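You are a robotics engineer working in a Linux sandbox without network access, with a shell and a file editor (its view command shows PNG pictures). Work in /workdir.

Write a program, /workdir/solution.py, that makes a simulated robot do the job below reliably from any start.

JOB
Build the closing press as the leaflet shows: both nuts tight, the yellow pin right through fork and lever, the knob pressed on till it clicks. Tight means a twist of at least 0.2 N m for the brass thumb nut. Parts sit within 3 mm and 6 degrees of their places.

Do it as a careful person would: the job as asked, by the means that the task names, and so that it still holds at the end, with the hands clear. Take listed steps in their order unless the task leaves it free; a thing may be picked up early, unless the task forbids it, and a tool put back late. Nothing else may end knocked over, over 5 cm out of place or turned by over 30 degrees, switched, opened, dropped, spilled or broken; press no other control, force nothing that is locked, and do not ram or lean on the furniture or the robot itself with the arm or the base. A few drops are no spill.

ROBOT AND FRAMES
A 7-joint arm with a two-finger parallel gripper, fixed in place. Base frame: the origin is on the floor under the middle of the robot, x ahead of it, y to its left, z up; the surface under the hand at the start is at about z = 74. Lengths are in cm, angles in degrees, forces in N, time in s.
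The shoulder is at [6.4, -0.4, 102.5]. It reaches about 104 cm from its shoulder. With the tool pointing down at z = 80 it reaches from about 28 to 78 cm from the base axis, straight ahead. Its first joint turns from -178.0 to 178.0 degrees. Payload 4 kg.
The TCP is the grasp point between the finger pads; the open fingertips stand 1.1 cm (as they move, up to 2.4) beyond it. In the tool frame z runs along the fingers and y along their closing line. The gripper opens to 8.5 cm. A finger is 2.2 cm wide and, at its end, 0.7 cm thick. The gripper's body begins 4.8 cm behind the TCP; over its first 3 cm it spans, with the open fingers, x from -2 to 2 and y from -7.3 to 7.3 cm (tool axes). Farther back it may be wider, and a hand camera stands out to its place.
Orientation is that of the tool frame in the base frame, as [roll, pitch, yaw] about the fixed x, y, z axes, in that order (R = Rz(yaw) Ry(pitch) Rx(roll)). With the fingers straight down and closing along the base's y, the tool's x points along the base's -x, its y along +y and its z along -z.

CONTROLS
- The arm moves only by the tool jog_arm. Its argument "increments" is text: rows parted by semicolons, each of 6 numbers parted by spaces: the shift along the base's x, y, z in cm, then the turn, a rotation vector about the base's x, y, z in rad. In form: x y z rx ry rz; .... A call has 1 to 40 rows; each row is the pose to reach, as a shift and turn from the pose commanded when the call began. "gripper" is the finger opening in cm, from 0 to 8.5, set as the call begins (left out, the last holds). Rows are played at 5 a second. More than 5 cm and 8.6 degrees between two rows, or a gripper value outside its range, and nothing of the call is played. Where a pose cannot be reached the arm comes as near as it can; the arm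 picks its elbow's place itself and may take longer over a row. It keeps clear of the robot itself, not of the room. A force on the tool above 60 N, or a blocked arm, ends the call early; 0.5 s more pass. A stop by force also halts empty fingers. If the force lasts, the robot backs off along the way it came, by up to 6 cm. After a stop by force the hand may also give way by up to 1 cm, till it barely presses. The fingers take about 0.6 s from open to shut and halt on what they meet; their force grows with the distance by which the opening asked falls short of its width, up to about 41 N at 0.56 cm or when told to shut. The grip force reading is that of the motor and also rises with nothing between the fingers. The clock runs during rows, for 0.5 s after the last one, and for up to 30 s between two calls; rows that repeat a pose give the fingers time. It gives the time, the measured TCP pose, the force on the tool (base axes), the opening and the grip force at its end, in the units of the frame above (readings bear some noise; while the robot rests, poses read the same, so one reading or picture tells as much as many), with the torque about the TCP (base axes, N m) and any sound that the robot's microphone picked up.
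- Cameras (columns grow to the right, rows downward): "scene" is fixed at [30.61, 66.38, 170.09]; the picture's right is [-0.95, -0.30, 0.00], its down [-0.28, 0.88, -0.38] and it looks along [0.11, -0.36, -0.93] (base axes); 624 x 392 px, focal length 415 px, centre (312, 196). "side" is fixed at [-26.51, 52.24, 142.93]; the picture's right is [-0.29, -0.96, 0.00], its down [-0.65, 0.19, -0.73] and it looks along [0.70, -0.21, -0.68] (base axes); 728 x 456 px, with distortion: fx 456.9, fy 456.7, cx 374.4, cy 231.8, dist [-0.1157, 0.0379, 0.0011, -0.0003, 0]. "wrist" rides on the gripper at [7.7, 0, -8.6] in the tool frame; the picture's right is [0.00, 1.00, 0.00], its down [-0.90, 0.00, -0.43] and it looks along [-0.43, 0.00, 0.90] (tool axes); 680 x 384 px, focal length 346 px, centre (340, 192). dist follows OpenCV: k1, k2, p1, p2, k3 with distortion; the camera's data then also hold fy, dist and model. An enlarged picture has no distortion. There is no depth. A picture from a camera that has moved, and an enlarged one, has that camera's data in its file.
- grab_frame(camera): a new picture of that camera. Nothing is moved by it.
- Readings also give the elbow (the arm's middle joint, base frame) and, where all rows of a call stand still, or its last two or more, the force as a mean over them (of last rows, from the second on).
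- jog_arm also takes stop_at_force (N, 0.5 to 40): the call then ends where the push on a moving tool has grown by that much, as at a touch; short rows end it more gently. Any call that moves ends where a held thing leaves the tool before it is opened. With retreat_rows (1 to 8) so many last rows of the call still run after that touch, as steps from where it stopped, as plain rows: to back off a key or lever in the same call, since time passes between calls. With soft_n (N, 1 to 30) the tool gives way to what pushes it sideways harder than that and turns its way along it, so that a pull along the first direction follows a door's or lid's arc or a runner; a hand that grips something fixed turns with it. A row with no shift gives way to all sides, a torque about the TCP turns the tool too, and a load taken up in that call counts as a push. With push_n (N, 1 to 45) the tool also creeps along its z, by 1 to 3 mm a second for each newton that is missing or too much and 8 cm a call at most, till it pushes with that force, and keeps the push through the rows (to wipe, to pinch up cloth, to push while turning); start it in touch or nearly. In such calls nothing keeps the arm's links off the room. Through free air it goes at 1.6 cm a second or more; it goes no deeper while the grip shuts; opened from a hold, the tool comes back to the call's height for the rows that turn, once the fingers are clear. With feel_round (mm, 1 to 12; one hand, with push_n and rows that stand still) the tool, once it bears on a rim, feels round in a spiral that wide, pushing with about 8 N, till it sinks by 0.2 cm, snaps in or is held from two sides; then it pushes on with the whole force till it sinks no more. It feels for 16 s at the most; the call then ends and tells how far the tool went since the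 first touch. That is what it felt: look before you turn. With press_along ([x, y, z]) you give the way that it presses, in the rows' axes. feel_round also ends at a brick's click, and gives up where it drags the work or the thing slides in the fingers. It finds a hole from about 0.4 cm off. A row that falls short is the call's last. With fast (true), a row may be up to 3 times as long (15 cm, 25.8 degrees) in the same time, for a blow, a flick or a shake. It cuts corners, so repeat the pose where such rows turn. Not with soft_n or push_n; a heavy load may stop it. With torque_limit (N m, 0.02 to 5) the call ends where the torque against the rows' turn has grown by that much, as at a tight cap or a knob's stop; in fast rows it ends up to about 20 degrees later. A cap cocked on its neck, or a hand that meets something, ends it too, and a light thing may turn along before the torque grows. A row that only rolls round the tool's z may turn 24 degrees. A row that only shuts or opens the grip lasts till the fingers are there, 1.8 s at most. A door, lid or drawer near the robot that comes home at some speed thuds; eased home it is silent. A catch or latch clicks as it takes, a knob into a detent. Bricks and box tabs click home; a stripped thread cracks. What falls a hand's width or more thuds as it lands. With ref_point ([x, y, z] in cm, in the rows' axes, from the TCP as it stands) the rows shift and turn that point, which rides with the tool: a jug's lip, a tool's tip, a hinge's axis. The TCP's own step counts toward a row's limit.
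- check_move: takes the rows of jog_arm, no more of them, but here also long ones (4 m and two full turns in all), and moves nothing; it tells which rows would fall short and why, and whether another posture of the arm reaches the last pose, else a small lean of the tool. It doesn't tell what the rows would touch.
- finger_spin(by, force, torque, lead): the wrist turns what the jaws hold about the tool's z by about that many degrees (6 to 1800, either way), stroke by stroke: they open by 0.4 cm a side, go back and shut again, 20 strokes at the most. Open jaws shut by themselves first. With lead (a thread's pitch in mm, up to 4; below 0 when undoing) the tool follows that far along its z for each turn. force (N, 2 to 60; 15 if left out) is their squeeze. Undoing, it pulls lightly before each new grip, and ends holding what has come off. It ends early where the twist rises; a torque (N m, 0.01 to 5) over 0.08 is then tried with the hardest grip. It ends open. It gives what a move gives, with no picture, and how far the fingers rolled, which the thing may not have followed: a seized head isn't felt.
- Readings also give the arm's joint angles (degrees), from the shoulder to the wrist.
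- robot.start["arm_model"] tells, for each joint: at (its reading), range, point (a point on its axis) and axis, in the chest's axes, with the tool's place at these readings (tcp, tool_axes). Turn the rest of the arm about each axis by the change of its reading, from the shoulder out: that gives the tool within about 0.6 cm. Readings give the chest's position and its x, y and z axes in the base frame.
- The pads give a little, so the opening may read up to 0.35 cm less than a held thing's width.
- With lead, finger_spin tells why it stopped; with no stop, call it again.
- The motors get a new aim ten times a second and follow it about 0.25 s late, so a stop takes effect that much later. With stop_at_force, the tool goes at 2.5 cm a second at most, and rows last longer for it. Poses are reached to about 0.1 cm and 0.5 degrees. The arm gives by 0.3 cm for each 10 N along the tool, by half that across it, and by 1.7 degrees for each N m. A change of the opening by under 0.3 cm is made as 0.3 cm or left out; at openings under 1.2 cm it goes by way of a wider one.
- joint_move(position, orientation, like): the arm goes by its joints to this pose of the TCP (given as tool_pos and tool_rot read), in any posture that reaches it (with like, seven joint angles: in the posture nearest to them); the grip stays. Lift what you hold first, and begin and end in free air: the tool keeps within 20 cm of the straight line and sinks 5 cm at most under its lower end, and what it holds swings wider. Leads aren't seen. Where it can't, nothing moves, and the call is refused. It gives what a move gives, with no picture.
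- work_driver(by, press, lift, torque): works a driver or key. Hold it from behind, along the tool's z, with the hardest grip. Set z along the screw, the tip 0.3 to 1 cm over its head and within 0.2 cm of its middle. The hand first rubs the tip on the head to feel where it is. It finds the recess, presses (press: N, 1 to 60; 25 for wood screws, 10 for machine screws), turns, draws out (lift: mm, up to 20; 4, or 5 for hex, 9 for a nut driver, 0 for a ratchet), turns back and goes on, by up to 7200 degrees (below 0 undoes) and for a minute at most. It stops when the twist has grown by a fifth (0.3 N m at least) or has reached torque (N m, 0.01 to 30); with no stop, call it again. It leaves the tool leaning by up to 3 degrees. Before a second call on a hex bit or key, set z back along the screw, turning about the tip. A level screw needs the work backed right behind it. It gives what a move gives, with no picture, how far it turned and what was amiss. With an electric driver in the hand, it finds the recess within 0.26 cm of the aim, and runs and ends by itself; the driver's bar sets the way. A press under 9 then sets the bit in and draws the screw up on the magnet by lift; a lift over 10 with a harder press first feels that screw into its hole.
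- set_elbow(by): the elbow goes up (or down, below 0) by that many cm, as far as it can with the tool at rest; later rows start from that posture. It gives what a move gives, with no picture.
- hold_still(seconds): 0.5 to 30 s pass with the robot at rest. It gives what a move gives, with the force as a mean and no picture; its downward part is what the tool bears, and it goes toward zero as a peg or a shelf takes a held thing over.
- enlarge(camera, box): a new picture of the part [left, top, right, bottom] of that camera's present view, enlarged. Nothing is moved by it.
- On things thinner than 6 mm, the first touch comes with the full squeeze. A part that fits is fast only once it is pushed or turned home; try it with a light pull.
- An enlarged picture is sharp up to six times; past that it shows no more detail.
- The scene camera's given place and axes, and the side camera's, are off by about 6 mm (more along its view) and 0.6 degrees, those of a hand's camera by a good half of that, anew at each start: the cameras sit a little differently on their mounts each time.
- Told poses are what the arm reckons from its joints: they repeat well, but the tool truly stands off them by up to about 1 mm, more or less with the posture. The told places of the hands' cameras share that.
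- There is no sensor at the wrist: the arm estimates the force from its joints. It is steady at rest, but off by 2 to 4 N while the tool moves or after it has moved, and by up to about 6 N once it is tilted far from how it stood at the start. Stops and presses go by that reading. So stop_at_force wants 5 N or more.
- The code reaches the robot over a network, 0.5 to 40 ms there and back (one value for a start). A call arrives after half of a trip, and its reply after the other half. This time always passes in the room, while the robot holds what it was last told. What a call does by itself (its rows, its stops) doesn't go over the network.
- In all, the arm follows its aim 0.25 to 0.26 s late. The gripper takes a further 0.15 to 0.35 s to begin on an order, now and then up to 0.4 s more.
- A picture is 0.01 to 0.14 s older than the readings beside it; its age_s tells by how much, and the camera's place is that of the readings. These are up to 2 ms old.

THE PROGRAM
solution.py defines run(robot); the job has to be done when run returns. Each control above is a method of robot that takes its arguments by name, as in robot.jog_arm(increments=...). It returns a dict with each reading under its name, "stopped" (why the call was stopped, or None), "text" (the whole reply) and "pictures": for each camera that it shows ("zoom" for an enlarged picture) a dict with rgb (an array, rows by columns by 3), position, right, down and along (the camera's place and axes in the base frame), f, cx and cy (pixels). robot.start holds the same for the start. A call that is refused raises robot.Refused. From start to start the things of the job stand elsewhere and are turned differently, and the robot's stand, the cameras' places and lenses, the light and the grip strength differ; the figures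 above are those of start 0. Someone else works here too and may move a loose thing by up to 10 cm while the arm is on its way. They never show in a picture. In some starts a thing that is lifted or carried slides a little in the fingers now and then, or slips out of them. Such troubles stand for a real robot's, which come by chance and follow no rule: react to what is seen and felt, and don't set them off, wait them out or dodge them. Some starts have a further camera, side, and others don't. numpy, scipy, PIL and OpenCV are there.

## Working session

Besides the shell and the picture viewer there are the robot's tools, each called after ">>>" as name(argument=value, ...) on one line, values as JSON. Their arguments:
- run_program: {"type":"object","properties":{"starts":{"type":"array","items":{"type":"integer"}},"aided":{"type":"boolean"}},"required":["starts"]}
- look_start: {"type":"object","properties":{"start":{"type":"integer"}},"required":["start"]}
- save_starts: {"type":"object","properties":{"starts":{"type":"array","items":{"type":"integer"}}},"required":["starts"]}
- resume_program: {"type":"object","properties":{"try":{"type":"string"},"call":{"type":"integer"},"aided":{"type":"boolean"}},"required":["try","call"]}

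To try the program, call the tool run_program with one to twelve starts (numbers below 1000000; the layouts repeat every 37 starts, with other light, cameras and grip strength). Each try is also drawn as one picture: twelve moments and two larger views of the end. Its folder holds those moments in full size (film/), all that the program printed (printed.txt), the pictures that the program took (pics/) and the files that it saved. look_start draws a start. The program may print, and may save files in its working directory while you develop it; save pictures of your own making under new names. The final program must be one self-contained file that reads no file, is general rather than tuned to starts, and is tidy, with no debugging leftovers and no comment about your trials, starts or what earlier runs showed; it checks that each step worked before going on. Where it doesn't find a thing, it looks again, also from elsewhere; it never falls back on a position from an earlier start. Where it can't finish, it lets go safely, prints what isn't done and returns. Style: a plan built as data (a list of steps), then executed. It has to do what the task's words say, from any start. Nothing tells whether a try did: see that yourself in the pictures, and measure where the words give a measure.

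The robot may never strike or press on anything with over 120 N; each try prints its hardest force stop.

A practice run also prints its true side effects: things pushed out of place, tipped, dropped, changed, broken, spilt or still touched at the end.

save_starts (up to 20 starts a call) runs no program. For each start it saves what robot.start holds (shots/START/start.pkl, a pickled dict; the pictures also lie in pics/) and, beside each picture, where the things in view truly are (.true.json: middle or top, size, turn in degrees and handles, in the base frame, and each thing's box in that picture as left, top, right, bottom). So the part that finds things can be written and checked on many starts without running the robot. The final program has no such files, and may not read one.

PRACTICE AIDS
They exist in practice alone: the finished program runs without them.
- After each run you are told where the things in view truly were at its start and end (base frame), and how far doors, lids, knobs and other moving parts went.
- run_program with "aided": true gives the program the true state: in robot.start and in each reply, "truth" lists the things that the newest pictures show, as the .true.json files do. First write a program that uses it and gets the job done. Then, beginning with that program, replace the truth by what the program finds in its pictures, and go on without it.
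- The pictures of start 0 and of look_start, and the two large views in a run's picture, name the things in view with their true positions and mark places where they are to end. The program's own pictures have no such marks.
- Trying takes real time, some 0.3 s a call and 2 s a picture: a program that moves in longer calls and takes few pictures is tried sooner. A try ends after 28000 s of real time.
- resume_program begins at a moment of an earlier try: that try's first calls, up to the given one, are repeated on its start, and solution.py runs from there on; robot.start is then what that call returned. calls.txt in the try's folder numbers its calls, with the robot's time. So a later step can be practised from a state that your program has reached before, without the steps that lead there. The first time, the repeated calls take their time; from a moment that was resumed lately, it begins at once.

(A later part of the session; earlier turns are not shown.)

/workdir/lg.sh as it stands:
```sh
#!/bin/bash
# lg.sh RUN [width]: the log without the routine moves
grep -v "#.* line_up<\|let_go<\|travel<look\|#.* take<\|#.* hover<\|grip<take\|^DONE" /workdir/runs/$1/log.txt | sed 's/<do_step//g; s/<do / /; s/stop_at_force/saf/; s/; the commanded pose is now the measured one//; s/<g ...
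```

```bash
cd /workdir && ./lg.sh 032_start6 200 | sed -n '/^STEP 13/,$p' | head -60; cat x/res.py
```

```text
STEP 13 knob onto the lever call 606
 fit182 measure knob score 0.90 n141 d[-0.01 -0. -0.14] r[0. 0. 0.] truth-fit [-0. 0.03 0.13] tilt 0 yaw -41.0
 fit183 measure knob score 0.87 n138 d[-0.03 -0.01 -0.27] r[0. 0. 0.] truth-fit [0.02 0.04 0.27] tilt 0 yaw -41.0
 grip fetch knob cost 16 pick [ 7. -0. -0.] place [-5. -0. 0.] r 39.559 18663 cpu 0.059
 fit184 hover knob score 0.98 n197 d[-0.09 -0.06 0. ] r[0. 0. 0.] truth-fit [0.08 0.09 0.13] tilt 0 yaw -41.0
 fit185 check_hold knob score 0.67 n219 d[-0.03 -0.02 -0. ] r[0. 0. 0.] inhand err [ 0.12 0.02 -0.16] at [ 0.09 -0. 1.37] tilt 0
 fit186 check_hold knob score 0.97 n221 d[ 0.06 -0.01 -0.16] r[0. 0. 0.] inhand err [0.04 0.01 0. ] at [ 0.09 -0. 1.37] tilt 0
 fit187 check_hold knob score 0.96 n218 d[ 0.02 -0. 0.01] r[ 0. -0. -0.] inhand err [ 0.09 0.04 -0. ] at [0.16 0.03 1.38] tilt 0
 fit188 check_hold knob score 0.95 n219 d[ 0.03 -0. -0. ] r[ 0. -0. -0.] inhand err [0.07 0.04 0.02] at [0.16 0.03 1.38] tilt 0
 fit189 sight_host lever score 0.00 n0 d[-0. -0. -0.] r[0. 0. 0.] truth-fit [ 0.02 -0.05 -0.16] tilt 0 yaw -45.0
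 #625 t1376 advance<work_in<insert {'saf': 7} p[41.39, 42.16, 90.89] F[-2.0, -0.3, -0.4] w2.77 q3=8 q7=-0 
left 0.345
 fit190 inspect lever score 0.00 n0 d[-0. -0. -0.] r[0. 0. 0.] truth-fit [ 0.02 -0.05 -0.16] tilt 0 yaw -45.0
 fit191 inspect lever score 0.00 n0 d[-0. -0. -0.] r[0. 0. 0.] truth-fit [ 0.02 -0.05 -0.16] tilt 0 yaw -45.0
 fit192 inspect knob score 0.80 n119 d[-0.02 0.01 -0.1 ] r[ 0. 0. -0.] truth-fit [0.06 0. 0.03] tilt 0 yaw -39.0
 fit193 sight_host lever score 0.00 n0 d[-0. -0. -0.] r[0. 0. 0.] truth-fit [ 0.02 -0.05 -0.16] tilt 0 yaw -45.0
 #634 t1393 come_to<press_on p[41.42, 42.16, 95.02] F[-1.3, -0.1, 0.5] w0.0 q3=-38 q7=68 
 #635 t1399 advance<press_on {'saf': 22} p[41.41, 42.18, 92.44] F[-3.5, -0.7, 2.6] w0.0 q3=-37 q7=67 stopped in row 28: touch {'heard': 'snap'}
 #636 t1401 advance<press_on {'saf': 40} p[41.45, 42.19, 93.9] F[-1.1, 1.0, -0.7] w0.0 q3=-37 q7=67 
 fit194 inspect lever score 0.00 n0 d[-0. -0. -0.] r[0. 0. 0.] truth-fit [ 0.02 -0.05 -0.16] tilt 1 yaw -45.0
 fit195 inspect lever score 0.00 n0 d[-0. -0. -0.] r[0. 0. 0.] truth-fit [ 0.02 -0.05 -0.16] tilt 1 yaw -45.0
 fit196 inspect knob score 0.78 n119 d[-0.06 0.04 -0.29] r[ 0. 0. -0.] truth-fit [ 0.01 -0. 0.03] tilt 1 yaw -39.0
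verdict (array([ 0.07, 0.01, -0.29]), np.float64(7.702828170839532e-17))
 fit197 inspect lever score 0.00 n0 d[-0. -0. -0.] r[0. 0. 0.] truth-fit [ 0.02 -0.05 -0.16] tilt 1 yaw -45.0
 fit198 inspect lever score 0.00 n0 d[-0. -0. -0.] r[0. 0. 0.] truth-fit [ 0.02 -0.05 -0.16] tilt 1 yaw -45.0
 fit199 inspect knob score 0.80 n117 d[-0.05 0.05 -0.29] r[ 0. 0. -0.] truth-fit [0.01 0.01 0.02] tilt 1 yaw -39.0
 fit200 sight_host lever score 0.00 n0 d[-0. -0. -0.] r[0. 0. 0.] truth-fit [ 0.02 -0.05 -0.16] tilt 1 yaw -45.0
 #648 t1417 come_to<press_on p[41.45, 42.2, 94.83] F[-1.6, 0.6, 0.5] w0.0 q3=-5 q7=83 
 #649 t1424 advance<press_on {'saf': 22} p[41.38, 42.19, 92.45] F[-0.7, -0.5, 3.0] w0.0 q3=-6 q7=82 stopped in row 28: touch 
 #650 t1425 advance<press_on {'saf': 40} p[41.49, 42.2, 93.85] F[-0.8, 0.7, 0.7] w0.0 q3=-6 q7=82 
 fit201 inspect lever score 0.00 n0 d[-0. -0. -0.] r[0. 0. 0.] truth-fit [ 0.02 -0.05 -0.16] tilt 1 yaw -44.0
 fit202 inspect lever score 0.00 n0 d[-0. -0. -0.] r[0. 0. 0.] truth-fit [ 0.02 -0.05 -0.16] tilt 1 yaw -44.0
 fit203 inspect knob score 0.77 n119 d[-0.03 0.12 -0.26] r[ 0. 0. -0.] truth-fit [-0.03 -0.03 0.09] tilt 1 yaw -38.0
verdict (array([ 0.11, -0.06, -0.26]), np.float64(7.702828170839532e-17))
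 fit204 inspect lever score 0.00 n0 d[-0. -0. -0.] r[0. 0. 0.] truth-fit [ 0.02 -0.05 -0.16] tilt 1 yaw -44.0
 fit205 inspect lever score 0.00 n0 d[-0. -0. -0.] r[0. 0. 0.] truth-fit [ 0.02 -0.05 -0.16] tilt 1 yaw -44.0
 fit206 inspect knob score 0.76 n119 d[-0.05 0.07 -0.27] r[ 0. 0. -0.] truth-fit [-0.01 -0.07 0.11] tilt 1 yaw -38.0
 fit207 sight_host lever score 0.00 n0 d[-0. -0. -0.] r[0. 0. 0.] truth-fit [ 0.02 -0.05 -0.16] tilt 1 yaw -44.0
 #661 t1440 come_to<press_on p[41.4, 42.14, 94.89] F[-1.2, -1.4, 0.2] w0.0 q3=-5 q7=83 
 #662 t1446 advance<press_on {'saf': 22} p[41.35, 42.2, 92.46] F[-1.3, -1.6, 2.6] w0.0 q3=-5 q7=82 stopped in row 27: touch 
 #663 t1448 advance<press_on {'saf': 40} p[41.44, 42.19, 93.84] F[-1.2, 0.4, 0.2] w0.0 q3=-6 q7=82 
 fit208 inspect lever score 0.00 n0 d[-0. -0. -0.] r[0. 0. 0.] truth-fit [ 0.02 -0.05 -0.16] tilt 1 yaw -44.0
 fit209 inspect lever score 0.00 n0 d[-0. -0. -0.] r[0. 0. 0.] truth-fit [ 0.02 -0.05 -0.16] tilt 1 yaw -44.0
 fit210 inspect knob score 0.71 n118 d[-0.02 0.13 -0.25] r[ 0. 0. -0.] truth-fit [ 0.07 -0.01 0.09] tilt 1 yaw -38.0
 fit211 inspect knob score 0.44 n122 d[0.01 0.16 0.15] r[ 0. 0. -0.] truth-fit [ 0.07 0.03 -1.11] tilt 1 yaw -38.0
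 fit212 inspect knob score 0.44 n124 d[ 0.06 -0.03 -0.47] r[ 0. 0. -0.] truth-fit [ 0.24 -0.07 -1.29] tilt 1 yaw -38.0
verdict (array([ 0.1 , -0.08, -0.25]), np.float64(7.702828170839532e-17))
 fit213 inspect lever score 0.00 n0 d[-0. -0. -0.] r[0. 0. 0.] truth-fit [ 0.02 -0.05 -0.16] tilt 1 yaw -44.0
 fit214 inspect lever score 0.00 n0 d[-0. -0. -0.] r[0. 0. 0.] truth-fit [ 0.02 -0.05 -0.16] tilt 1 yaw -44.0
 fit215 inspect knob score 0.76 n117 d[-0.07 0.13 -0.26] r[ 0. 0. -0.] truth-fit [ 0.03 -0.05 0.1 ] tilt 1 yaw -38.0
 fit216 sight_host lever score 0.00 n0 d[-0. -0. -0.] r[0. 0. 0.] truth-fit [ 0.02 -0.05 -0.16] tilt 1 yaw -44.0
 #674 t1462 come_to<press_on p[41.43, 42.2, 94.82] F[-1.8, 0.0, 0.9] w0.0 q3=-5 q7=83 
 #675 t1468 advance<press_on {'saf': 22} p[41.36, 42.18, 92.43] F[-2.8, -0.5, 2.3] w0.0 q3=-6 q7=82 stopped in row 27: touch 
 #676 t1470 advance<press_on {'saf': 40} p[41.46, 42.17, 93.86] F[-1.5, 0.5, -0.8] w0.0 q3=-6 q7=83 
 fit217 inspect lever score 0.00 n0 d[-0. -0. -0.] r[0. 0. 0.] truth-fit [ 0.02 -0.05 -0.16] tilt 1 yaw -44.0
 fit218 inspect lever score 0.00 n0 d[-0. -0. -0.] r[0. 0. 0.] truth-fit [ 0.02 -0.05 -0.16] tilt 1 yaw -44.0
 fit219 inspect knob score 0.74 n118 d[-0.06 0.16 -0.25] r[ 0. 0. -0.] truth-fit [ 0.02 -0.02 0.09] tilt 1 yaw -38.0
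 fit220 inspect knob score 0.42 n122 d[-0.04 0.17 0.17] r[ 0. 0. -0.] truth-fit [ 0.03 0.01 -1.13] tilt 1 yaw -38.0
 fit221 inspect knob score 0.39 n124 d[ 0.06 -0.02 -0.44] r[ 0. 0. -0.] truth-fit [ 0.24 -0.06 -1.32] tilt 1 yaw -38.0
verdict (array([ 0.16, -0.07, -0.25]), np.float64(7.702828170839532e-17))
def run(robot):
    b = Builder(_Robot(robot), PLAN); _restore(b, RUN, FROM)
    try:
        for index in range(FROM, TO): b.do(PLAN[index])
    except (Trouble, GiveUp) as e: print('Trouble', e)
    finally: _pickle.dump(dict(pics=_S['pics'], fits=_S['fits'], frame=b.bench.frame, mount=b.hand.mount), open('fits.pkl', 'wb'))
```

```bash
cd /workdir && grep -n "twist" runs/032_start8/log.txt | cut -c1-260 | head -50; echo; grep -n "twist" runs/032_start10/log.txt | cut -c1-200 | head -30
```

```text
326:twist -0.03 -0.12
328:twists [0.0, 0.09]
333:twist -0.18 -0.1
335:twists [0.0, 0.09, -0.07999999999999999]
340:twist 0.04 -0.06
342:twists [0.0, 0.09, -0.07999999999999999, 0.1]
347:twist -0.08 -0.01
349:twists [0.0, 0.09, -0.07999999999999999, 0.1, -0.07]
354:twist -0.04 -0.02
356:twists [0.0, 0.09, -0.07999999999999999, 0.1, -0.07, -0.02]
357:  #460 t954 finger_spin screw_tight<do {'by': 720, 'lead': 1.25, 'torque': 0.3} p[35.3, 57.9, 87.51] F[-0.3, -0.7, 0.8] w3.94 q3=-5 q7=-28 the twist at the wrist rose to the torque asked for {'fingers rolled': 611.0, 'strokes': 6}
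363:twist 0.1 -0.06
365:twists [0.0, 0.16]
370:twist 0.19 0.03
372:twists [0.0, 0.16, 0.16]
377:twist 0.02 -0.16
379:twists [0.0, 0.16, 0.16, 0.18]
384:twist 0.25 -0.04
386:twists [0.0, 0.16, 0.16, 0.18, 0.29]
391:twist 0.1 -0.05
393:twists [0.0, 0.16, 0.16, 0.18, 0.29, 0.15000000000000002]
394:  #487 t1016 finger_spin screw_tight<do {'by': 720, 'lead': 1.25, 'torque': 0.3} p[35.23, 58.03, 87.73] F[-2.6, -1.4, 0.2] w4.01 q3=-25 q7=68 the twist at the wrist rose to the torque asked for {'fingers rolled': 52.0, 'strokes': 2}
400:twist 0.01 -0.17
402:twists [0.0, 0.18000000000000002]
407:twist 0.15 -0.19
409:twists [0.0, 0.18000000000000002, 0.33999999999999997]
414:twist -0.22 0.0
416:twists [0.0, 0.18000000000000002, 0.33999999999999997, -0.22]
421:twist -0.07 -0.1
423:twists [0.0, 0.18000000000000002, 0.33999999999999997, -0.22, 0.03]
428:twist 0.01 -0.09
430:twists [0.0, 0.18000000000000002, 0.33999999999999997, -0.22, 0.03, 0.09999999999999999]
431:  #514 t1075 finger_spin screw_tight<do {'by': 720, 'lead': 1.25, 'torque': 0.3} p[35.34, 57.93, 87.82] F[0.5, -2.9, 0.5] w4.01 q3=-24 q7=67 the twist at the wrist rose to the torque asked for {'fingers rolled': 52.0, 'strokes': 2}
437:twist -0.14 -0.06
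439:twists [0.0, -0.08000000000000002]
444:twist -0.07 -0.31
446:twists [0.0, -0.08000000000000002, 0.24]
451:twist -0.32 -0.28
453:twists [0.0, -0.08000000000000002, 0.24, -0.03999999999999998]
458:twist -0.12 -0.04
460:twists [0.0, -0.08000000000000002, 0.24, -0.03999999999999998, -0.07999999999999999]
465:twist -0.14 -0.15
467:twists [0.0, -0.08000000000000002, 0.24, -0.03999999999999998, -0.07999999999999999, 0.009999999999999981]
474:twist -0.19 -0.03
476:twists [0.0, -0.16]
481:twist 0.02 0.0
483:twists [0.0, -0.16, 0.02]
488:twist -0.12 -0.17
490:twists [0.0, -0.16, 0.02, 0.05000000000000002]
495:twist 0.05 -0.07

281:twist -0.02 -0.26
283:twists [0.0, 0.24000000000000002]
288:twist -0.08 -0.12
290:twists [0.0, 0.24000000000000002, 0.039999999999999994]
295:twist 0.02 -0.15
297:twists [0.0, 0.24000000000000002, 0.039999999999999994, 0.16999999999999998]
302:twist -0.13 -0.05
304:twists [0.0, 0.24000000000000002, 0.039999999999999994, 0.16999999999999998, -0.08]
309:twist -0.07 -0.1
311:twists [0.0, 0.24000000000000002, 0.039999999999999994, 0.16999999999999998, -0.08, 0.03]
312:  #379 t821 finger_spin screw_tight<do {'by': 720, 'lead': 1.25, 'torque': 0.3} p[38.86, 47.42, 87.53] F[-0.3, -0.1, -0.2] w4.01 q3=22 q7=-126 the twist at the wrist rose to the torque asked for {
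319:twist -0.07 -0.08
321:twists [0.0, 0.009999999999999995]
326:twist -0.08 -0.2
328:twists [0.0, 0.009999999999999995, 0.12000000000000001]
333:twist 0.55 -0.1
335:twists [0.0, 0.009999999999999995, 0.12000000000000001, 0.65]
340:twist -0.2 -0.04
342:twists [0.0, 0.009999999999999995, 0.12000000000000001, 0.65, -0.16]
347:twist -0.15 -0.11
349:twists [0.0, 0.009999999999999995, 0.12000000000000001, 0.65, -0.16, -0.039999999999999994]
350:  #407 t883 finger_spin screw_tight<do {'by': 720, 'lead': 1.25, 'torque': 0.3} p[38.85, 47.49, 87.9] F[0.6, -0.4, 1.0] w3.91 q3=-29 q7=58 the twist at the wrist rose to the torque asked for {'fin
356:twist -0.17 -0.22
358:twists [0.0, 0.04999999999999999]
363:twist -0.02 -0.13
365:twists [0.0, 0.04999999999999999, 0.11]
370:twist -0.09 -0.29
372:twists [0.0, 0.04999999999999999, 0.11, 0.19999999999999998]
377:twist -0.08 -0.11
379:twists [0.0, 0.04999999999999999, 0.11, 0.19999999999999998, 0.03]
```

```bash
cd /workdir && sed -n '305,400p' runs/032_start8/log.txt | cut -c1-230; grep -n "finger_spin" runs/032_start*/log.txt | cut -c1-260 | sed 's/screw_tight<do//; s/{.by.: 720.*0.3}//' | head -70
```

```text
  #416 t721  line_up<insert<do {'stop_at_force': 7} p[35.31, 57.78, 89.88] F[1.6, -1.0, -1.0] w2.65 q3=-7 q7=-5  
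  #417 t725  advance<work_in<insert {'stop_at_force': 7} p[35.3, 57.83, 88.52] F[0.3, -2.1, -2.1] w2.65 q3=-7 q7=-5  
left 0.653
  #418 t726  grip<let_go<insert<do {'gripper': 3.65} p[35.36, 57.85, 88.64] F[1.2, -2.3, 0.3] w3.64 q3=-7 q7=-5  
  #419 t728  let_go<insert<do  p[35.38, 57.84, 91.04] F[0.3, -2.1, -0.4] w3.67 q3=-7 q7=-5  
 fit127 inspect base score 0.00 n0 d[0. 0. 0.] r[0. 0. 0.] 
 fit128 inspect base score 0.00 n0 d[0. 0. 0.] r[0. 0. 0.] 
 fit129 inspect thumb nut score 0.88 n237 d[-0.05 -0.03  0.6 ] r[ 1.1 -0.2  0. ] truth-fit [0.09 0.09 0.09] tilt 0 yaw -4.0
 fit130 sight_host base score 0.00 n0 d[0. 0. 0.] r[0. 0. 0.] 
  #427 t743  come_to<screw_tight<do  p[35.31, 57.81, 91.38] F[0.2, -0.3, 1.0] w3.6 q3=-24 q7=63  
  #428 t745  advance<screw_tight<do {'stop_at_force': 7} p[35.3, 57.81, 88.28] F[1.4, -1.6, 2.7] w3.6 q3=-24 q7=62  
  #429 t795 finger_spin screw_tight<do {'by': 720, 'lead': 1.25, 'torque': 0.3} p[35.31, 57.91, 88.14] F[-0.7, -1.4, 0.7] w3.91 q3=11 q7=-103  {'fingers rolled': 720.0, 'strokes': 5}
  #430 t800  unwind<screw_tight<do  p[35.29, 57.85, 88.04] F[0.5, -0.3, 0.4] w3.91 q3=-22 q7=48  
  #431 t801  unwind<screw_tight<do  p[35.33, 57.86, 87.93] F[0.4, -0.8, -0.1] w3.91 q3=-25 q7=62  
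  #432 t852 finger_spin screw_tight<do {'by': 720, 'lead': 1.25, 'torque': 0.3} p[35.26, 57.97, 87.9] F[-1.0, -2.4, 1.9] w3.88 q3=12 q7=-103  {'fingers rolled': 720.0, 'strokes': 5}
  #433 t857  unwind<screw_tight<do  p[35.33, 57.91, 87.79] F[-2.0, -0.7, -0.2] w3.88 q3=-22 q7=48  
  #434 t858  unwind<screw_tight<do  p[35.33, 57.94, 87.78] F[-0.5, -1.0, -0.1] w3.88 q3=-25 q7=62  
  #435 t859  grip<wring<screw_tight<do {'gripper': 0.0} p[35.32, 57.94, 87.77] F[-0.8, -0.7, 0.0] w2.55 q3=-25 q7=62  
  #436 t862  wring<screw_tight<do {'torque_limit': 0.55} p[35.32, 57.94, 87.76] F[0.7, -2.8, 1.1] w2.55 q3=-19 q7=37  
  #437 t864  grip<wring<screw_tight<do {'gripper': 3.88} p[35.31, 57.94, 87.77] F[0.1, -2.6, 1.0] w3.88 q3=-19 q7=37  
  #438 t864  wring<screw_tight<do  p[35.35, 57.91, 87.84] F[-0.2, 0.8, 1.1] w3.88 q3=-18 q7=31  
twist -0.03 -0.12
  #439 t866  wring<screw_tight<do  p[35.29, 57.89, 87.77] F[0.7, -0.6, 0.9] w3.88 q3=-24 q7=62  
twists [0.0, 0.09]
  #440 t868  grip<wring<screw_tight<do {'gripper': 0.0} p[35.33, 57.93, 87.83] F[2.7, 0.2, 1.8] w2.65 q3=-24 q7=62  
  #441 t870  wring<screw_tight<do {'torque_limit': 0.55} p[35.32, 57.94, 87.81] F[1.0, -0.6, 0.3] w2.65 q3=-19 q7=37  
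  #442 t872  grip<wring<screw_tight<do {'gripper': 3.88} p[35.32, 57.94, 87.81] F[1.4, 0.7, 0.4] w3.84 q3=-19 q7=37  
  #443 t872  wring<screw_tight<do  p[35.35, 57.91, 87.77] F[-1.2, -0.2, 0.5] w3.84 q3=-18 q7=32  
twist -0.18 -0.1
  #444 t874  wring<screw_tight<do  p[35.26, 57.88, 87.77] F[0.1, -1.4, 1.0] w3.84 q3=-24 q7=62  
twists [0.0, 0.09, -0.07999999999999999]
  #445 t876  grip<wring<screw_tight<do {'gripper': 0.0} p[35.31, 57.93, 87.76] F[1.4, 0.3, 1.0] w2.69 q3=-24 q7=62  
  #446 t878  wring<screw_tight<do {'torque_limit': 0.55} p[35.32, 57.92, 87.77] F[-0.4, -0.7, 1.1] w2.69 q3=-19 q7=37  
  #447 t880  grip<wring<screw_tight<do {'gripper': 3.84} p[35.31, 57.93, 87.78] F[0.0, -1.2, 0.1] w3.88 q3=-19 q7=37  
  #448 t881  wring<screw_tight<do  p[35.27, 57.91, 87.79] F[0.0, -2.4, 0.3] w3.88 q3=-18 q7=32  
twist 0.04 -0.06
  #449 t882  wring<screw_tight<do  p[35.32, 57.86, 87.75] F[1.8, -1.0, 0.4] w3.88 q3=-24 q7=62  
twists [0.0, 0.09, -0.07999999999999999, 0.1]
  #450 t884  grip<wring<screw_tight<do {'gripper': 0.0} p[35.34, 57.9, 87.78] F[2.8, -0.2, 0.7] w2.65 q3=-24 q7=62  
  #451 t886  wring<screw_tight<do {'torque_limit': 0.55} p[35.34, 57.89, 87.75] F[1.8, -0.9, -0.2] w2.65 q3=-19 q7=37  
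  #452 t888  grip<wring<screw_tight<do {'gripper': 3.88} p[35.34, 57.89, 87.76] F[1.1, -1.6, -0.3] w3.91 q3=-19 q7=37  
  #453 t889  wring<screw_tight<do  p[35.33, 57.9, 87.81] F[2.5, -1.0, -1.8] w3.91 q3=-18 q7=32  
twist -0.08 -0.01
  #454 t890  wring<screw_tight<do  p[35.37, 57.92, 87.77] F[0.2, -1.2, -1.0] w3.91 q3=-24 q7=62  
twists [0.0, 0.09, -0.07999999999999999, 0.1, -0.07]
  #455 t892  grip<wring<screw_tight<do {'gripper': 0.0} p[35.35, 57.93, 87.76] F[0.3, -1.6, -1.0] w2.55 q3=-24 q7=62  
  #456 t895  wring<screw_tight<do {'torque_limit': 0.55} p[35.3, 57.9, 87.74] F[1.1, -0.4, 0.2] w2.55 q3=-18 q7=37  
  #457 t896  grip<wring<screw_tight<do {'gripper': 3.91} p[35.3, 57.9, 87.74] F[1.2, -0.6, 0.2] w3.88 q3=-18 q7=37  
  #458 t897  wring<screw_tight<do  p[35.29, 57.89, 87.78] F[-0.4, -0.9, 0.5] w3.88 q3=-17 q7=32  
twist -0.04 -0.02
  #459 t899  wring<screw_tight<do  p[35.3, 57.9, 87.75] F[0.2, -0.5, 0.0] w3.88 q3=-24 q7=62  
twists [0.0, 0.09, -0.07999999999999999, 0.1, -0.07, -0.02]
  #460 t954 finger_spin screw_tight<do {'by': 720, 'lead': 1.25, 'torque': 0.3} p[35.3, 57.9, 87.51] F[-0.3, -0.7, 0.8] w3.94 q3=-5 q7=-28 the twist at the wrist rose to the torque asked for {'fingers rolled': 611.0, 'strokes': 6}
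  #461 t958  unwind<screw_tight<do  p[35.35, 57.86, 87.79] F[0.0, -1.9, -0.7] w3.94 q3=-24 q7=62  
  #462 t959  grip<wring<screw_tight<do {'gripper': 0.0} p[35.37, 57.87, 87.79] F[0.9, -1.3, -1.1] w2.69 q3=-24 q7=62  
  #463 t962  wring<screw_tight<do {'torque_limit': 0.55} p[35.33, 57.87, 87.78] F[1.3, -0.9, -0.7] w2.55 q3=-19 q7=38  
  #464 t964  grip<wring<screw_tight<do {'gripper': 3.94} p[35.33, 57.87, 87.78] F[0.7, -1.3, -0.5] w4.01 q3=-19 q7=37  
  #465 t965  wring<screw_tight<do  p[35.34, 57.84, 87.81] F[-0.1, -1.8, 0.3] w4.01 q3=-18 q7=32  
twist 0.1 -0.06
  #466 t966  wring<screw_tight<do  p[35.34, 57.92, 87.86] F[-0.3, -0.2, 0.7] w4.01 q3=-24 q7=62  
twists [0.0, 0.16]
  #467 t968  grip<wring<screw_tight<do {'gripper': 0.0} p[35.35, 57.94, 87.85] F[0.1, -0.4, 1.8] w2.69 q3=-24 q7=62  
  #468 t971  wring<screw_tight<do {'torque_limit': 0.55} p[35.33, 57.94, 87.84] F[1.1, -1.4, 0.0] w2.55 q3=-19 q7=38  
  #469 t972  grip<wring<screw_tight<do {'gripper': 4.01} p[35.33, 57.94, 87.84] F[0.5, -2.0, 0.0] w4.01 q3=-19 q7=37  
  #470 t973  wring<screw_tight<do  p[35.31, 57.89, 87.8] F[-0.3, -1.8, 0.4] w4.01 q3=-18 q7=32  
twist 0.19 0.03
  #471 t975  wring<screw_tight<do  p[35.36, 57.87, 87.84] F[1.5, -0.3, 0.9] w4.01 q3=-24 q7=62  
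twists [0.0, 0.16, 0.16]
  #472 t976  grip<wring<screw_tight<do {'gripper': 0.0} p[35.36, 57.88, 87.84] F[2.2, 0.5, 1.0] w2.69 q3=-24 q7=62  
  #473 t980  wring<screw_tight<do {'torque_limit': 0.55} p[35.32, 57.89, 87.83] F[0.3, 0.2, -0.5] w2.55 q3=-19 q7=38  
  #474 t981  grip<wring<screw_tight<do {'gripper': 4.01} p[35.33, 57.9, 87.84] F[0.1, -0.1, -0.2] w4.01 q3=-19 q7=37  
  #475 t982  wring<screw_tight<do  p[35.35, 57.88, 87.81] F[0.5, -0.9, 0.5] w4.01 q3=-18 q7=32  
twist 0.02 -0.16
  #476 t984  wring<screw_tight<do  p[35.34, 57.87, 87.83] F[0.7, -0.8, 1.1] w4.01 q3=-24 q7=62  
twists [0.0, 0.16, 0.16, 0.18]
  #477 t985  grip<wring<screw_tight<do {'gripper': 0.0} p[35.34, 57.9, 87.84] F[1.4, 0.1, 1.3] w2.69 q3=-24 q7=62  
  #478 t988  wring<screw_tight<do {'torque_limit': 0.55} p[35.32, 57.9, 87.83] F[1.5, -0.6, 0.0] w2.55 q3=-19 q7=38  
  #479 t989  grip<wring<screw_tight<do {'gripper': 4.01} p[35.32, 57.9, 87.83] F[1.2, -1.0, 0.0] w4.01 q3=-19 q7=37  
  #480 t990  wring<screw_tight<do  p[35.34, 57.88, 87.79] F[1.5, -1.4, 0.9] w4.01 q3=-18 q7=32  
twist 0.25 -0.04
  #481 t992  wring<screw_tight<do  p[35.37, 57.87, 87.81] F[-0.8, -0.9, -0.5] w4.01 q3=-24 q7=62  
twists [0.0, 0.16, 0.16, 0.18, 0.29]
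  #482 t994  grip<wring<screw_tight<do {'gripper': 0.0} p[35.37, 57.86, 87.8] F[-0.4, -0.2, -0.4] w2.69 q3=-24 q7=62  
  #483 t996  wring<screw_tight<do {'torque_limit': 0.55} p[35.32, 57.89, 87.79] F[0.6, 0.8, 2.3] w2.55 q3=-19 q7=38  
  #484 t998  grip<wring<screw_tight<do {'gripper': 4.01} p[35.32, 57.89, 87.8] F[0.3, 0.6, 2.4] w4.01 q3=-18 q7=37  
  #485 t999  wring<screw_tight<do  p[35.31, 57.87, 87.83] F[1.5, -2.6, 0.5] w4.01 q3=-17 q7=32  
twist 0.1 -0.05
  #486 t1000  wring<screw_tight<do  p[35.38, 57.88, 87.81] F[1.8, -1.2, 1.1] w4.01 q3=-24 q7=62  
twists [0.0, 0.16, 0.16, 0.18, 0.29, 0.15000000000000002]
  #487 t1016 finger_spin screw_tight<do {'by': 720, 'lead': 1.25, 'torque': 0.3} p[35.23, 58.03, 87.73] F[-2.6, -1.4, 0.2] w4.01 q3=-25 q7=68 the twist at the wrist rose to the torque asked for {'fingers rolled': 52.0, 'strokes': 
  #488 t1017  unwind<screw_tight<do  p[35.33, 57.83, 87.92] F[-0.1, -1.7, 1.1] w4.01 q3=-23 q7=62  
  #489 t1019  grip<wring<screw_tight<do {'gripper': 0.0} p[35.37, 57.87, 87.87] F[2.3, -0.1, 0.8] w2.65 q3=-23 q7=62  
  #490 t1022  wring<screw_tight<do {'torque_limit': 0.55} p[35.34, 57.83, 87.87] F[3.1, 0.7, 0.4] w2.55 q3=-18 q7=38  
  #491 t1023  grip<wring<screw_tight<do {'gripper': 4.01} p[35.26, 57.86, 87.85] F[-1.4, -1.0, 0.1] w4.01 q3=-18 q7=37  
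  #492 t1024  wring<screw_tight<do  p[35.25, 57.85, 87.81] F[0.1, -2.0, 2.4] w4.01 q3=-17 q7=32  
twist 0.01 -0.17
runs/032_start1/log.txt:239:  #296 t567 finger_spin   p[42.45, 50.91, 88.24] F[1.7, 0.3, -0.1] w3.99 q3=15 q7=-92  {'fingers rolled': 720.0, 'strokes': 5}
runs/032_start1/log.txt:242:  #299 t622 finger_spin   p[42.45, 50.94, 87.86] F[0.4, 0.1, -0.9] w4.03 q3=12 q7=-93  {'fingers rolled': 720.0, 'strokes': 5}
runs/032_start1/log.txt:280:  #327 t715 finger_spin   p[42.42, 50.94, 87.69] F[0.8, -0.2, -0.9] w3.89 q3=16 q7=-111 the twist at the wrist rose to the torque asked for {'fingers rolled': 582.0, 'strokes': 5
runs/032_start1/log.txt:336:  #382 t857 finger_spin   p[50.19, 43.16, 88.08] F[0.8, 0.3, -0.6] w4.07 q3=20 q7=-79  {'fingers rolled': 720.0, 'strokes': 5}
runs/032_start1/log.txt:339:  #385 t912 finger_spin   p[50.25, 43.09, 87.82] F[0.5, 0.5, 0.8] w4.07 q3=14 q7=-82  {'fingers rolled': 720.0, 'strokes': 5}
runs/032_start1/log.txt:377:  #413 t1007 finger_spin   p[50.21, 43.19, 87.71] F[1.5, 0.9, -0.2] w3.97 q3=18 q7=-106 the twist at the wrist rose to the torque asked for {'fingers rolled': 591.0, 'strokes': 5
runs/032_start10/log.txt:271:  #348 t669 finger_spin   p[38.85, 47.49, 88.07] F[0.2, -2.2, 0.3] w3.88 q3=21 q7=-89  {'fingers rolled': 720.0, 'strokes': 5}
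runs/032_start10/log.txt:274:  #351 t726 finger_spin   p[38.85, 47.47, 87.74] F[0.8, -0.8, 0.2] w3.88 q3=14 q7=-92  {'fingers rolled': 720.0, 'strokes': 5}
runs/032_start10/log.txt:312:  #379 t821 finger_spin   p[38.86, 47.42, 87.53] F[-0.3, -0.1, -0.2] w4.01 q3=22 q7=-126 the twist at the wrist rose to the torque asked for {'fingers rolled': 613.0, 'strokes':
runs/032_start10/log.txt:350:  #407 t883 finger_spin   p[38.85, 47.49, 87.9] F[0.6, -0.4, 1.0] w3.91 q3=-29 q7=58 the twist at the wrist rose to the torque asked for {'fingers rolled': 1.0, 'strokes': 2}
runs/032_start10/log.txt:387:  #434 t940 finger_spin   p[38.82, 47.51, 87.86] F[1.0, 0.3, 0.1] w3.91 q3=-29 q7=58 the twist at the wrist rose to the torque asked for {'fingers rolled': 2.0, 'strokes': 2}
runs/032_start10/log.txt:424:  #461 t998 finger_spin   p[38.85, 47.51, 87.93] F[0.2, -0.6, -1.5] w4.01 q3=-28 q7=57 the twist at the wrist rose to the torque asked for {'fingers rolled': 2.0, 'strokes': 2}
runs/032_start10/log.txt:461:  #488 t1053 finger_spin   p[38.85, 47.5, 87.91] F[0.4, -0.9, -0.8] w4.01 q3=-28 q7=57 the twist at the wrist rose to the torque asked for {'fingers rolled': 1.0, 'strokes': 2}
runs/032_start10/log.txt:498:  #515 t1108 finger_spin   p[38.85, 47.46, 87.89] F[0.8, -0.7, -1.7] w4.01 q3=-27 q7=56 the twist at the wrist rose to the torque asked for {'fingers rolled': 1.0, 'strokes': 2}
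runs/032_start10/log.txt:544:  #552 t1180 finger_spin   p[38.85, 47.5, 87.9] F[0.3, -1.7, -0.2] w4.01 q3=-6 q7=66 the twist at the wrist rose to the torque asked for {'fingers rolled': 11.0, 'strokes': 2}
runs/032_start10/log.txt:581:  #579 t1238 finger_spin   p[38.8, 47.56, 87.84] F[0.8, -2.2, -0.7] w4.05 q3=-7 q7=62 the twist at the wrist rose to the torque asked for {'fingers rolled': 11.0, 'strokes': 2}
runs/032_start10/log.txt:643:  #638 t1376 finger_spin   p[46.62, 39.71, 88.06] F[0.5, -0.3, -1.0] w3.88 q3=18 q7=-79  {'fingers rolled': 720.0, 'strokes': 5}
runs/032_start10/log.txt:646:  #641 t1432 finger_spin   p[46.63, 39.77, 87.77] F[1.9, -0.5, 1.3] w3.88 q3=14 q7=-82  {'fingers rolled': 720.0, 'strokes': 5}
runs/032_start10/log.txt:684:  #669 t1528 finger_spin   p[46.66, 39.65, 87.52] F[2.9, 1.2, -0.5] w4.01 q3=21 q7=-113 the twist at the wrist rose to the torque asked for {'fingers rolled': 629.0, 'strokes': 
runs/032_start10/log.txt:722:  #697 t1590 finger_spin   p[46.66, 39.7, 87.85] F[0.0, -0.1, -0.6] w3.91 q3=-31 q7=72 the twist at the wrist rose to the torque asked for {'fingers rolled': 1.0, 'strokes': 2}
runs/032_start10/log.txt:759:  #724 t1647 finger_spin   p[46.59, 39.78, 87.86] F[-0.5, -0.9, -0.8] w3.91 q3=-30 q7=71 the twist at the wrist rose to the torque asked for {'fingers rolled': 1.0, 'strokes': 2
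runs/032_start10/log.txt:796:  #751 t1702 finger_spin   p[46.59, 39.77, 87.87] F[0.7, -0.6, -1.3] w3.91 q3=-30 q7=71 the twist at the wrist rose to the torque asked for {'fingers rolled': 2.0, 'strokes': 2}
runs/032_start10/log.txt:833:  #778 t1759 finger_spin   p[46.63, 39.72, 87.87] F[1.3, 0.8, 0.1] w3.91 q3=-29 q7=69 the twist at the wrist rose to the torque asked for {'fingers rolled': 2.0, 'strokes': 2}
runs/032_start10/log.txt:870:  #805 t1818 finger_spin   p[46.63, 39.73, 87.86] F[0.2, 0.9, -0.2] w4.01 q3=-29 q7=69 the twist at the wrist rose to the torque asked for {'fingers rolled': 2.0, 'strokes': 2}
runs/032_start10/log.txt:915:  #842 t1886 finger_spin   p[46.62, 39.75, 87.86] F[-0.6, 0.2, 0.3] w4.01 q3=-7 q7=80 the twist at the wrist rose to the torque asked for {'fingers rolled': 2.0, 'strokes': 2}
runs/032_start10/log.txt:952:  #869 t1942 finger_spin   p[46.62, 39.76, 87.85] F[-0.4, -1.1, -0.3] w4.01 q3=-10 q7=78 the twist at the wrist rose to the torque asked for {'fingers rolled': 2.0, 'strokes': 2
runs/032_start10/log.txt:989:  #896 t2000 finger_spin   p[46.62, 39.73, 87.87] F[-0.4, 0.6, -0.2] w4.01 q3=-10 q7=76 the twist at the wrist rose to the torque asked for {'fingers rolled': 2.0, 'strokes': 2}
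runs/032_start10/log.txt:1026:  #923 t2058 finger_spin   p[46.65, 39.73, 87.9] F[1.9, 0.1, -1.0] w4.01 q3=-11 q7=75 the twist at the wrist rose to the torque asked for {'fingers rolled': 2.0, 'strokes': 2}
runs/032_start17/log.txt:293:  #351 t685 finger_spin   p[31.82, 47.35, 88.22] F[-1.2, 1.5, -2.0] w3.95 q3=20 q7=-94  {'fingers rolled': 720.0, 'strokes': 5}
runs/032_start17/log.txt:296:  #354 t741 finger_spin   p[31.81, 47.37, 87.97] F[-2.0, 2.2, 0.0] w3.95 q3=14 q7=-98  {'fingers rolled': 720.0, 'strokes': 5}
runs/032_start17/log.txt:299:  #357 t797 finger_spin   p[31.86, 47.33, 87.5] F[-2.6, 4.2, -0.6] w4.0 q3=13 q7=-99  {'fingers rolled': 720.0, 'strokes': 5}
runs/032_start17/log.txt:350:  #407 t932 finger_spin   p[39.56, 39.63, 88.19] F[-2.4, 2.8, -1.1] w4.09 q3=16 q7=-85  {'fingers rolled': 720.0, 'strokes': 5}
runs/032_start17/log.txt:353:  #410 t988 finger_spin   p[39.6, 39.52, 87.94] F[-0.6, 2.4, 0.1] w4.09 q3=13 q7=-87  {'fingers rolled': 720.0, 'strokes': 5}
runs/032_start17/log.txt:356:  #413 t1044 finger_spin   p[39.58, 39.6, 87.6] F[-2.1, 1.1, 0.8] w4.09 q3=18 q7=-84  {'fingers rolled': 720.0, 'strokes': 5}
runs/032_start18/log.txt:296:  #368 t751 finger_spin   p[24.62, 54.48, 88.06] F[-0.8, 1.8, 0.3] w4.03 q3=22 q7=-104  {'fingers rolled': 720.0, 'strokes': 5}
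runs/032_start18/log.txt:299:  #371 t808 finger_spin   p[24.62, 54.54, 87.86] F[-0.8, 0.6, -0.7] w4.08 q3=15 q7=-108  {'fingers rolled': 720.0, 'strokes': 5}
runs/032_start18/log.txt:302:  #374 t863 finger_spin   p[24.57, 54.53, 87.6] F[-0.5, 1.0, -0.8] w4.03 q3=13 q7=-109  {'fingers rolled': 720.0, 'strokes': 5}
runs/032_start18/log.txt:359:  #430 t1005 finger_spin   p[32.41, 46.7, 88.04] F[0.1, 1.7, -0.9] w4.03 q3=19 q7=-94  {'fingers rolled': 720.0, 'strokes': 5}
runs/032_start18/log.txt:362:  #433 t1062 finger_spin   p[32.42, 46.73, 87.71] F[-0.9, 0.3, -1.0] w4.03 q3=14 q7=-97  {'fingers rolled': 720.0, 'strokes': 5}
runs/032_start18/log.txt:365:  #436 t1117 finger_spin   p[32.44, 46.73, 87.65] F[-0.2, 0.5, 0.0] w4.08 q3=12 q7=-98  {'fingers rolled': 720.0, 'strokes': 5}
runs/032_start5/log.txt:304:  #427 t783 finger_spin   p[61.56, -31.73, 88.05] F[0.2, 0.7, -0.7] w4.05 q3=31 q7=-92  {'fingers rolled': 720.0, 'strokes': 5}
runs/032_start5/log.txt:307:  #430 t839 finger_spin   p[61.51, -31.84, 87.89] F[-0.9, 0.1, -0.4] w4.05 q3=28 q7=-94  {'fingers rolled': 720.0, 'strokes': 5}
runs/032_start5/log.txt:310:  #433 t895 finger_spin   p[61.54, -31.77, 87.66] F[0.6, -0.8, -0.3] w3.96 q3=26 q7=-94  {'fingers rolled': 720.0, 'strokes': 5}
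runs/032_start5/log.txt:366:  #488 t1029 finger_spin   p[53.73, -39.57, 88.2] F[-0.8, -0.7, -0.6] w3.88 q3=22 q7=-85  {'fingers rolled': 720.0, 'strokes': 5}
runs/032_start5/log.txt:369:  #491 t1085 finger_spin   p[53.74, -39.58, 87.73] F[-0.4, -0.4, 0.6] w3.84 q3=26 q7=-83  {'fingers rolled': 720.0, 'strokes': 5}
runs/032_start5/log.txt:407:  #519 t1177 finger_spin   p[53.73, -39.56, 87.49] F[0.1, -0.3, -0.4] w3.96 q3=30 q7=-96 the twist at the wrist rose to the torque asked for {'fingers rolled': 591.0, 'strokes': 
runs/032_start6/log.txt:266:  #339 t652 finger_spin   p[42.37, 50.93, 88.16] F[-0.1, -0.4, 0.8] w3.99 q3=12 q7=-94  {'fingers rolled': 720.0, 'strokes': 5}
runs/032_start6/log.txt:269:  #342 t708 finger_spin   p[42.33, 50.97, 87.84] F[-2.4, 0.0, 2.1] w4.09 q3=12 q7=-93  {'fingers rolled': 720.0, 'strokes': 5}
runs/032_start6/log.txt:307:  #370 t800 finger_spin   p[42.38, 51.01, 87.78] F[-1.7, 0.7, 0.5] w3.99 q3=22 q7=-136 the twist at the wrist rose to the torque asked for {'fingers rolled': 586.0, 'strokes': 5}
runs/032_start6/log.txt:356:  #423 t944 finger_spin   p[50.18, 43.16, 88.22] F[-2.3, 0.2, 1.2] w4.03 q3=9 q7=-85  {'fingers rolled': 720.0, 'strokes': 5}
runs/032_start6/log.txt:359:  #426 t1001 finger_spin   p[50.16, 43.18, 87.77] F[0.2, 0.5, -0.2] w3.96 q3=11 q7=-84  {'fingers rolled': 720.0, 'strokes': 5}
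runs/032_start6/log.txt:397:  #454 t1102 finger_spin   p[50.18, 43.15, 87.8] F[-1.3, 0.8, 0.6] w3.99 q3=16 q7=-103 the twist at the wrist rose to the torque asked for {'fingers rolled': 605.0, 'strokes': 6}
runs/032_start8/log.txt:316:  #429 t795 finger_spin   p[35.31, 57.91, 88.14] F[-0.7, -1.4, 0.7] w3.91 q3=11 q7=-103  {'fingers rolled': 720.0, 'strokes': 5}
runs/032_start8/log.txt:319:  #432 t852 finger_spin   p[35.26, 57.97, 87.9] F[-1.0, -2.4, 1.9] w3.88 q3=12 q7=-103  {'fingers rolled': 720.0, 'strokes': 5}
runs/032_start8/log.txt:357:  #460 t954 finger_spin   p[35.3, 57.9, 87.51] F[-0.3, -0.7, 0.8] w3.94 q3=-5 q7=-28 the twist at the wrist rose to the torque asked for {'fingers rolled': 611.0, 'strokes': 6}
runs/032_start8/log.txt:394:  #487 t1016 finger_spin   p[35.23, 58.03, 87.73] F[-2.6, -1.4, 0.2] w4.01 q3=-25 q7=68 the twist at the wrist rose to the torque asked for {'fingers rolled': 52.0, 'strokes': 2}
runs/032_start8/log.txt:431:  #514 t1075 finger_spin   p[35.34, 57.93, 87.82] F[0.5, -2.9, 0.5] w4.01 q3=-24 q7=67 the twist at the wrist rose to the torque asked for {'fingers rolled': 52.0, 'strokes': 2}
runs/032_start8/log.txt:468:  #541 t1183 finger_spin   p[35.34, 57.9, 87.81] F[0.6, -0.1, 1.0] w4.01 q3=-19 q7=46  {'fingers rolled': 363.0, 'strokes': 8}
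runs/032_start8/log.txt:505:  #568 t1266 finger_spin   p[35.24, 57.95, 87.84] F[1.2, -4.9, 1.4] w3.91 q3=6 q7=-70 the twist at the wrist rose to the torque asked for {'fingers rolled': 181.0, 'strokes': 6}
runs/032_start8/log.txt:542:  #595 t1328 finger_spin   p[35.41, 57.81, 87.87] F[-0.3, -4.0, -0.6] w3.91 q3=-22 q7=60 the twist at the wrist rose to the torque asked for {'fingers rolled': 2.0, 'strokes': 2}
runs/032_start8/log.txt:587:  #632 t1397 finger_spin   p[35.38, 57.86, 87.84] F[0.3, -1.5, 1.2] w3.91 q3=-1 q7=68 the twist at the wrist rose to the torque asked for {'fingers rolled': 2.0, 'strokes': 2}
runs/032_start8/log.txt:624:  #659 t1456 finger_spin   p[35.38, 57.88, 87.93] F[-1.7, -1.7, -0.7] w3.91 q3=-2 q7=67 the twist at the wrist rose to the torque asked for {'fingers rolled': 2.0, 'strokes': 2}
runs/032_start8/log.txt:661:  #686 t1513 finger_spin   p[35.4, 57.84, 87.94] F[-0.6, -2.7, -0.5] w3.91 q3=-3 q7=65 the twist at the wrist rose to the torque asked for {'fingers rolled': 2.0, 'strokes': 2}
runs/032_start8/log.txt:698:  #713 t1571 finger_spin   p[35.31, 57.92, 87.87] F[-0.1, -3.4, 1.0] w3.91 q3=-3 q7=64 the twist at the wrist rose to the torque asked for {'fingers rolled': 2.0, 'strokes': 2}
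runs/032_start8/log.txt:735:  #740 t1629 finger_spin   p[35.33, 57.9, 87.89] F[-0.7, -1.9, -0.4] w3.91 q3=-5 q7=63 the twist at the wrist rose to the torque asked for {'fingers rolled': 2.0, 'strokes': 2}
runs/032_start8/log.txt:797:  #799 t1764 finger_spin   p[43.1, 50.18, 88.27] F[-1.7, -1.6, -0.6] w3.88 q3=18 q7=-90  {'fingers rolled': 720.0, 'strokes': 5}
runs/032_start8/log.txt:800:  #802 t1820 finger_spin   p[43.13, 50.1, 88.04] F[0.1, -2.7, -0.8] w3.88 q3=13 q7=-92  {'fingers rolled': 720.0, 'strokes': 5}
runs/032_start8/log.txt:803:  #805 t1875 finger_spin   p[43.05, 50.19, 87.84] F[0.0, -1.7, 0.6] w3.88 q3=12 q7=-93  {'fingers rolled': 720.0, 'strokes': 5}
runs/032_start8/log.txt:841:  #833 t1936 finger_spin   p[43.07, 50.16, 87.78] F[-0.3, -3.1, -1.0] w3.91 q3=-26 q7=67 the twist at the wrist rose to the torque asked for {'fingers rolled': 2.0, 'strokes': 2}
runs/032_start8/log.txt:878:  #860 t2039 finger_spin   p[43.01, 50.14, 87.83] F[0.0, -0.8, -0.5] w3.91 q3=-2 q7=-34 the twist at the wrist rose to the torque asked for {'fingers rolled': 470.0, 'strokes': 6
```

```bash
cd /workdir && ls runs/032_start8 | head -40; cat runs/032_start8/printed.txt | tail -20; tail -5 runs/032_start8/calls.txt; grep -h "^twists" runs/032_start{1,5,6,9,17,18}/log.txt | cut -c1-120 | awk '{n=split($0,a,","); if (prev!="" && n<=pn) print prev; prev=$0; pn=n} END{print prev}' | sed 's/0000000000*[0-9]//g; s/9999999999*[0-9]//g'
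```

```text
calls.txt
film
film.png
fits.pkl
log.txt
nogrip.pkl
pics
printed.txt
solution.py
state_0.pkl
state_1.pkl
state_10.pkl
state_11.pkl
state_12.pkl
state_13.pkl
state_14.pkl
state_2.pkl
state_3.pkl
state_4.pkl
state_5.pkl
state_6.pkl
state_7.pkl
state_8.pkl
state_9.pkl
real 1248 cpu 79 pics 217
1039 2339.3 s enlarge
1040 2342.1 s jog_arm
1041 2344.3 s set_elbow
1042 2344.3 s enlarge
1043 2346.2 s jog_arm
twists [0.0, -0.04, 0.19, -0.11, 0.04, -0.01]
twists [0.0, 0.15, 0.5, 0.36]
twists [0.0, 0.12, 0.08, -0.04, -0.1, 0.04]
twists [0.0, 0.29, 0.39]
twists [0.0, 0.06, 0.67, 0.72]
twists [0.0, -0.17, -0.19, -0.08, 0.19, 0.04]
twists [0.0, 0.62, 0.63]
twists [0.0, 0.03, 0.05, -0.03, -0.03, -0.01]
twists [0.0, 0.52, 0.53]
twists [0.0, -0.00, 0.02, -0.21, -0.04, 0.19]
twists [0.0, 0.39, 0.34]
twists [0.0, 0.38, 0.3]
twists [0.0, 0.14, 0.24, 0.06, -0.07, -0.08]
twists [0.0, 0.16, 0.08, 0.42, -0.08, 0.49]
twists [0.0, -0.05, 0.26, 0.07, 0.1, 0.61]
twists [0.0, 0.06, 0.15, 0.6, 0.12, 0.25]
twists [0.0, 0.06, 0.0, 0.10, 0.16, 0.01]
twists [0.0, 0.53, 0.57]
twists [0.0, 0.38, 0.51]
twists [0.0, 0.28, 0.48]
twists [0.0, 0.21, 0.52, 0.54]
twists [0.0, 0.22, 0.43, 0.42]
```

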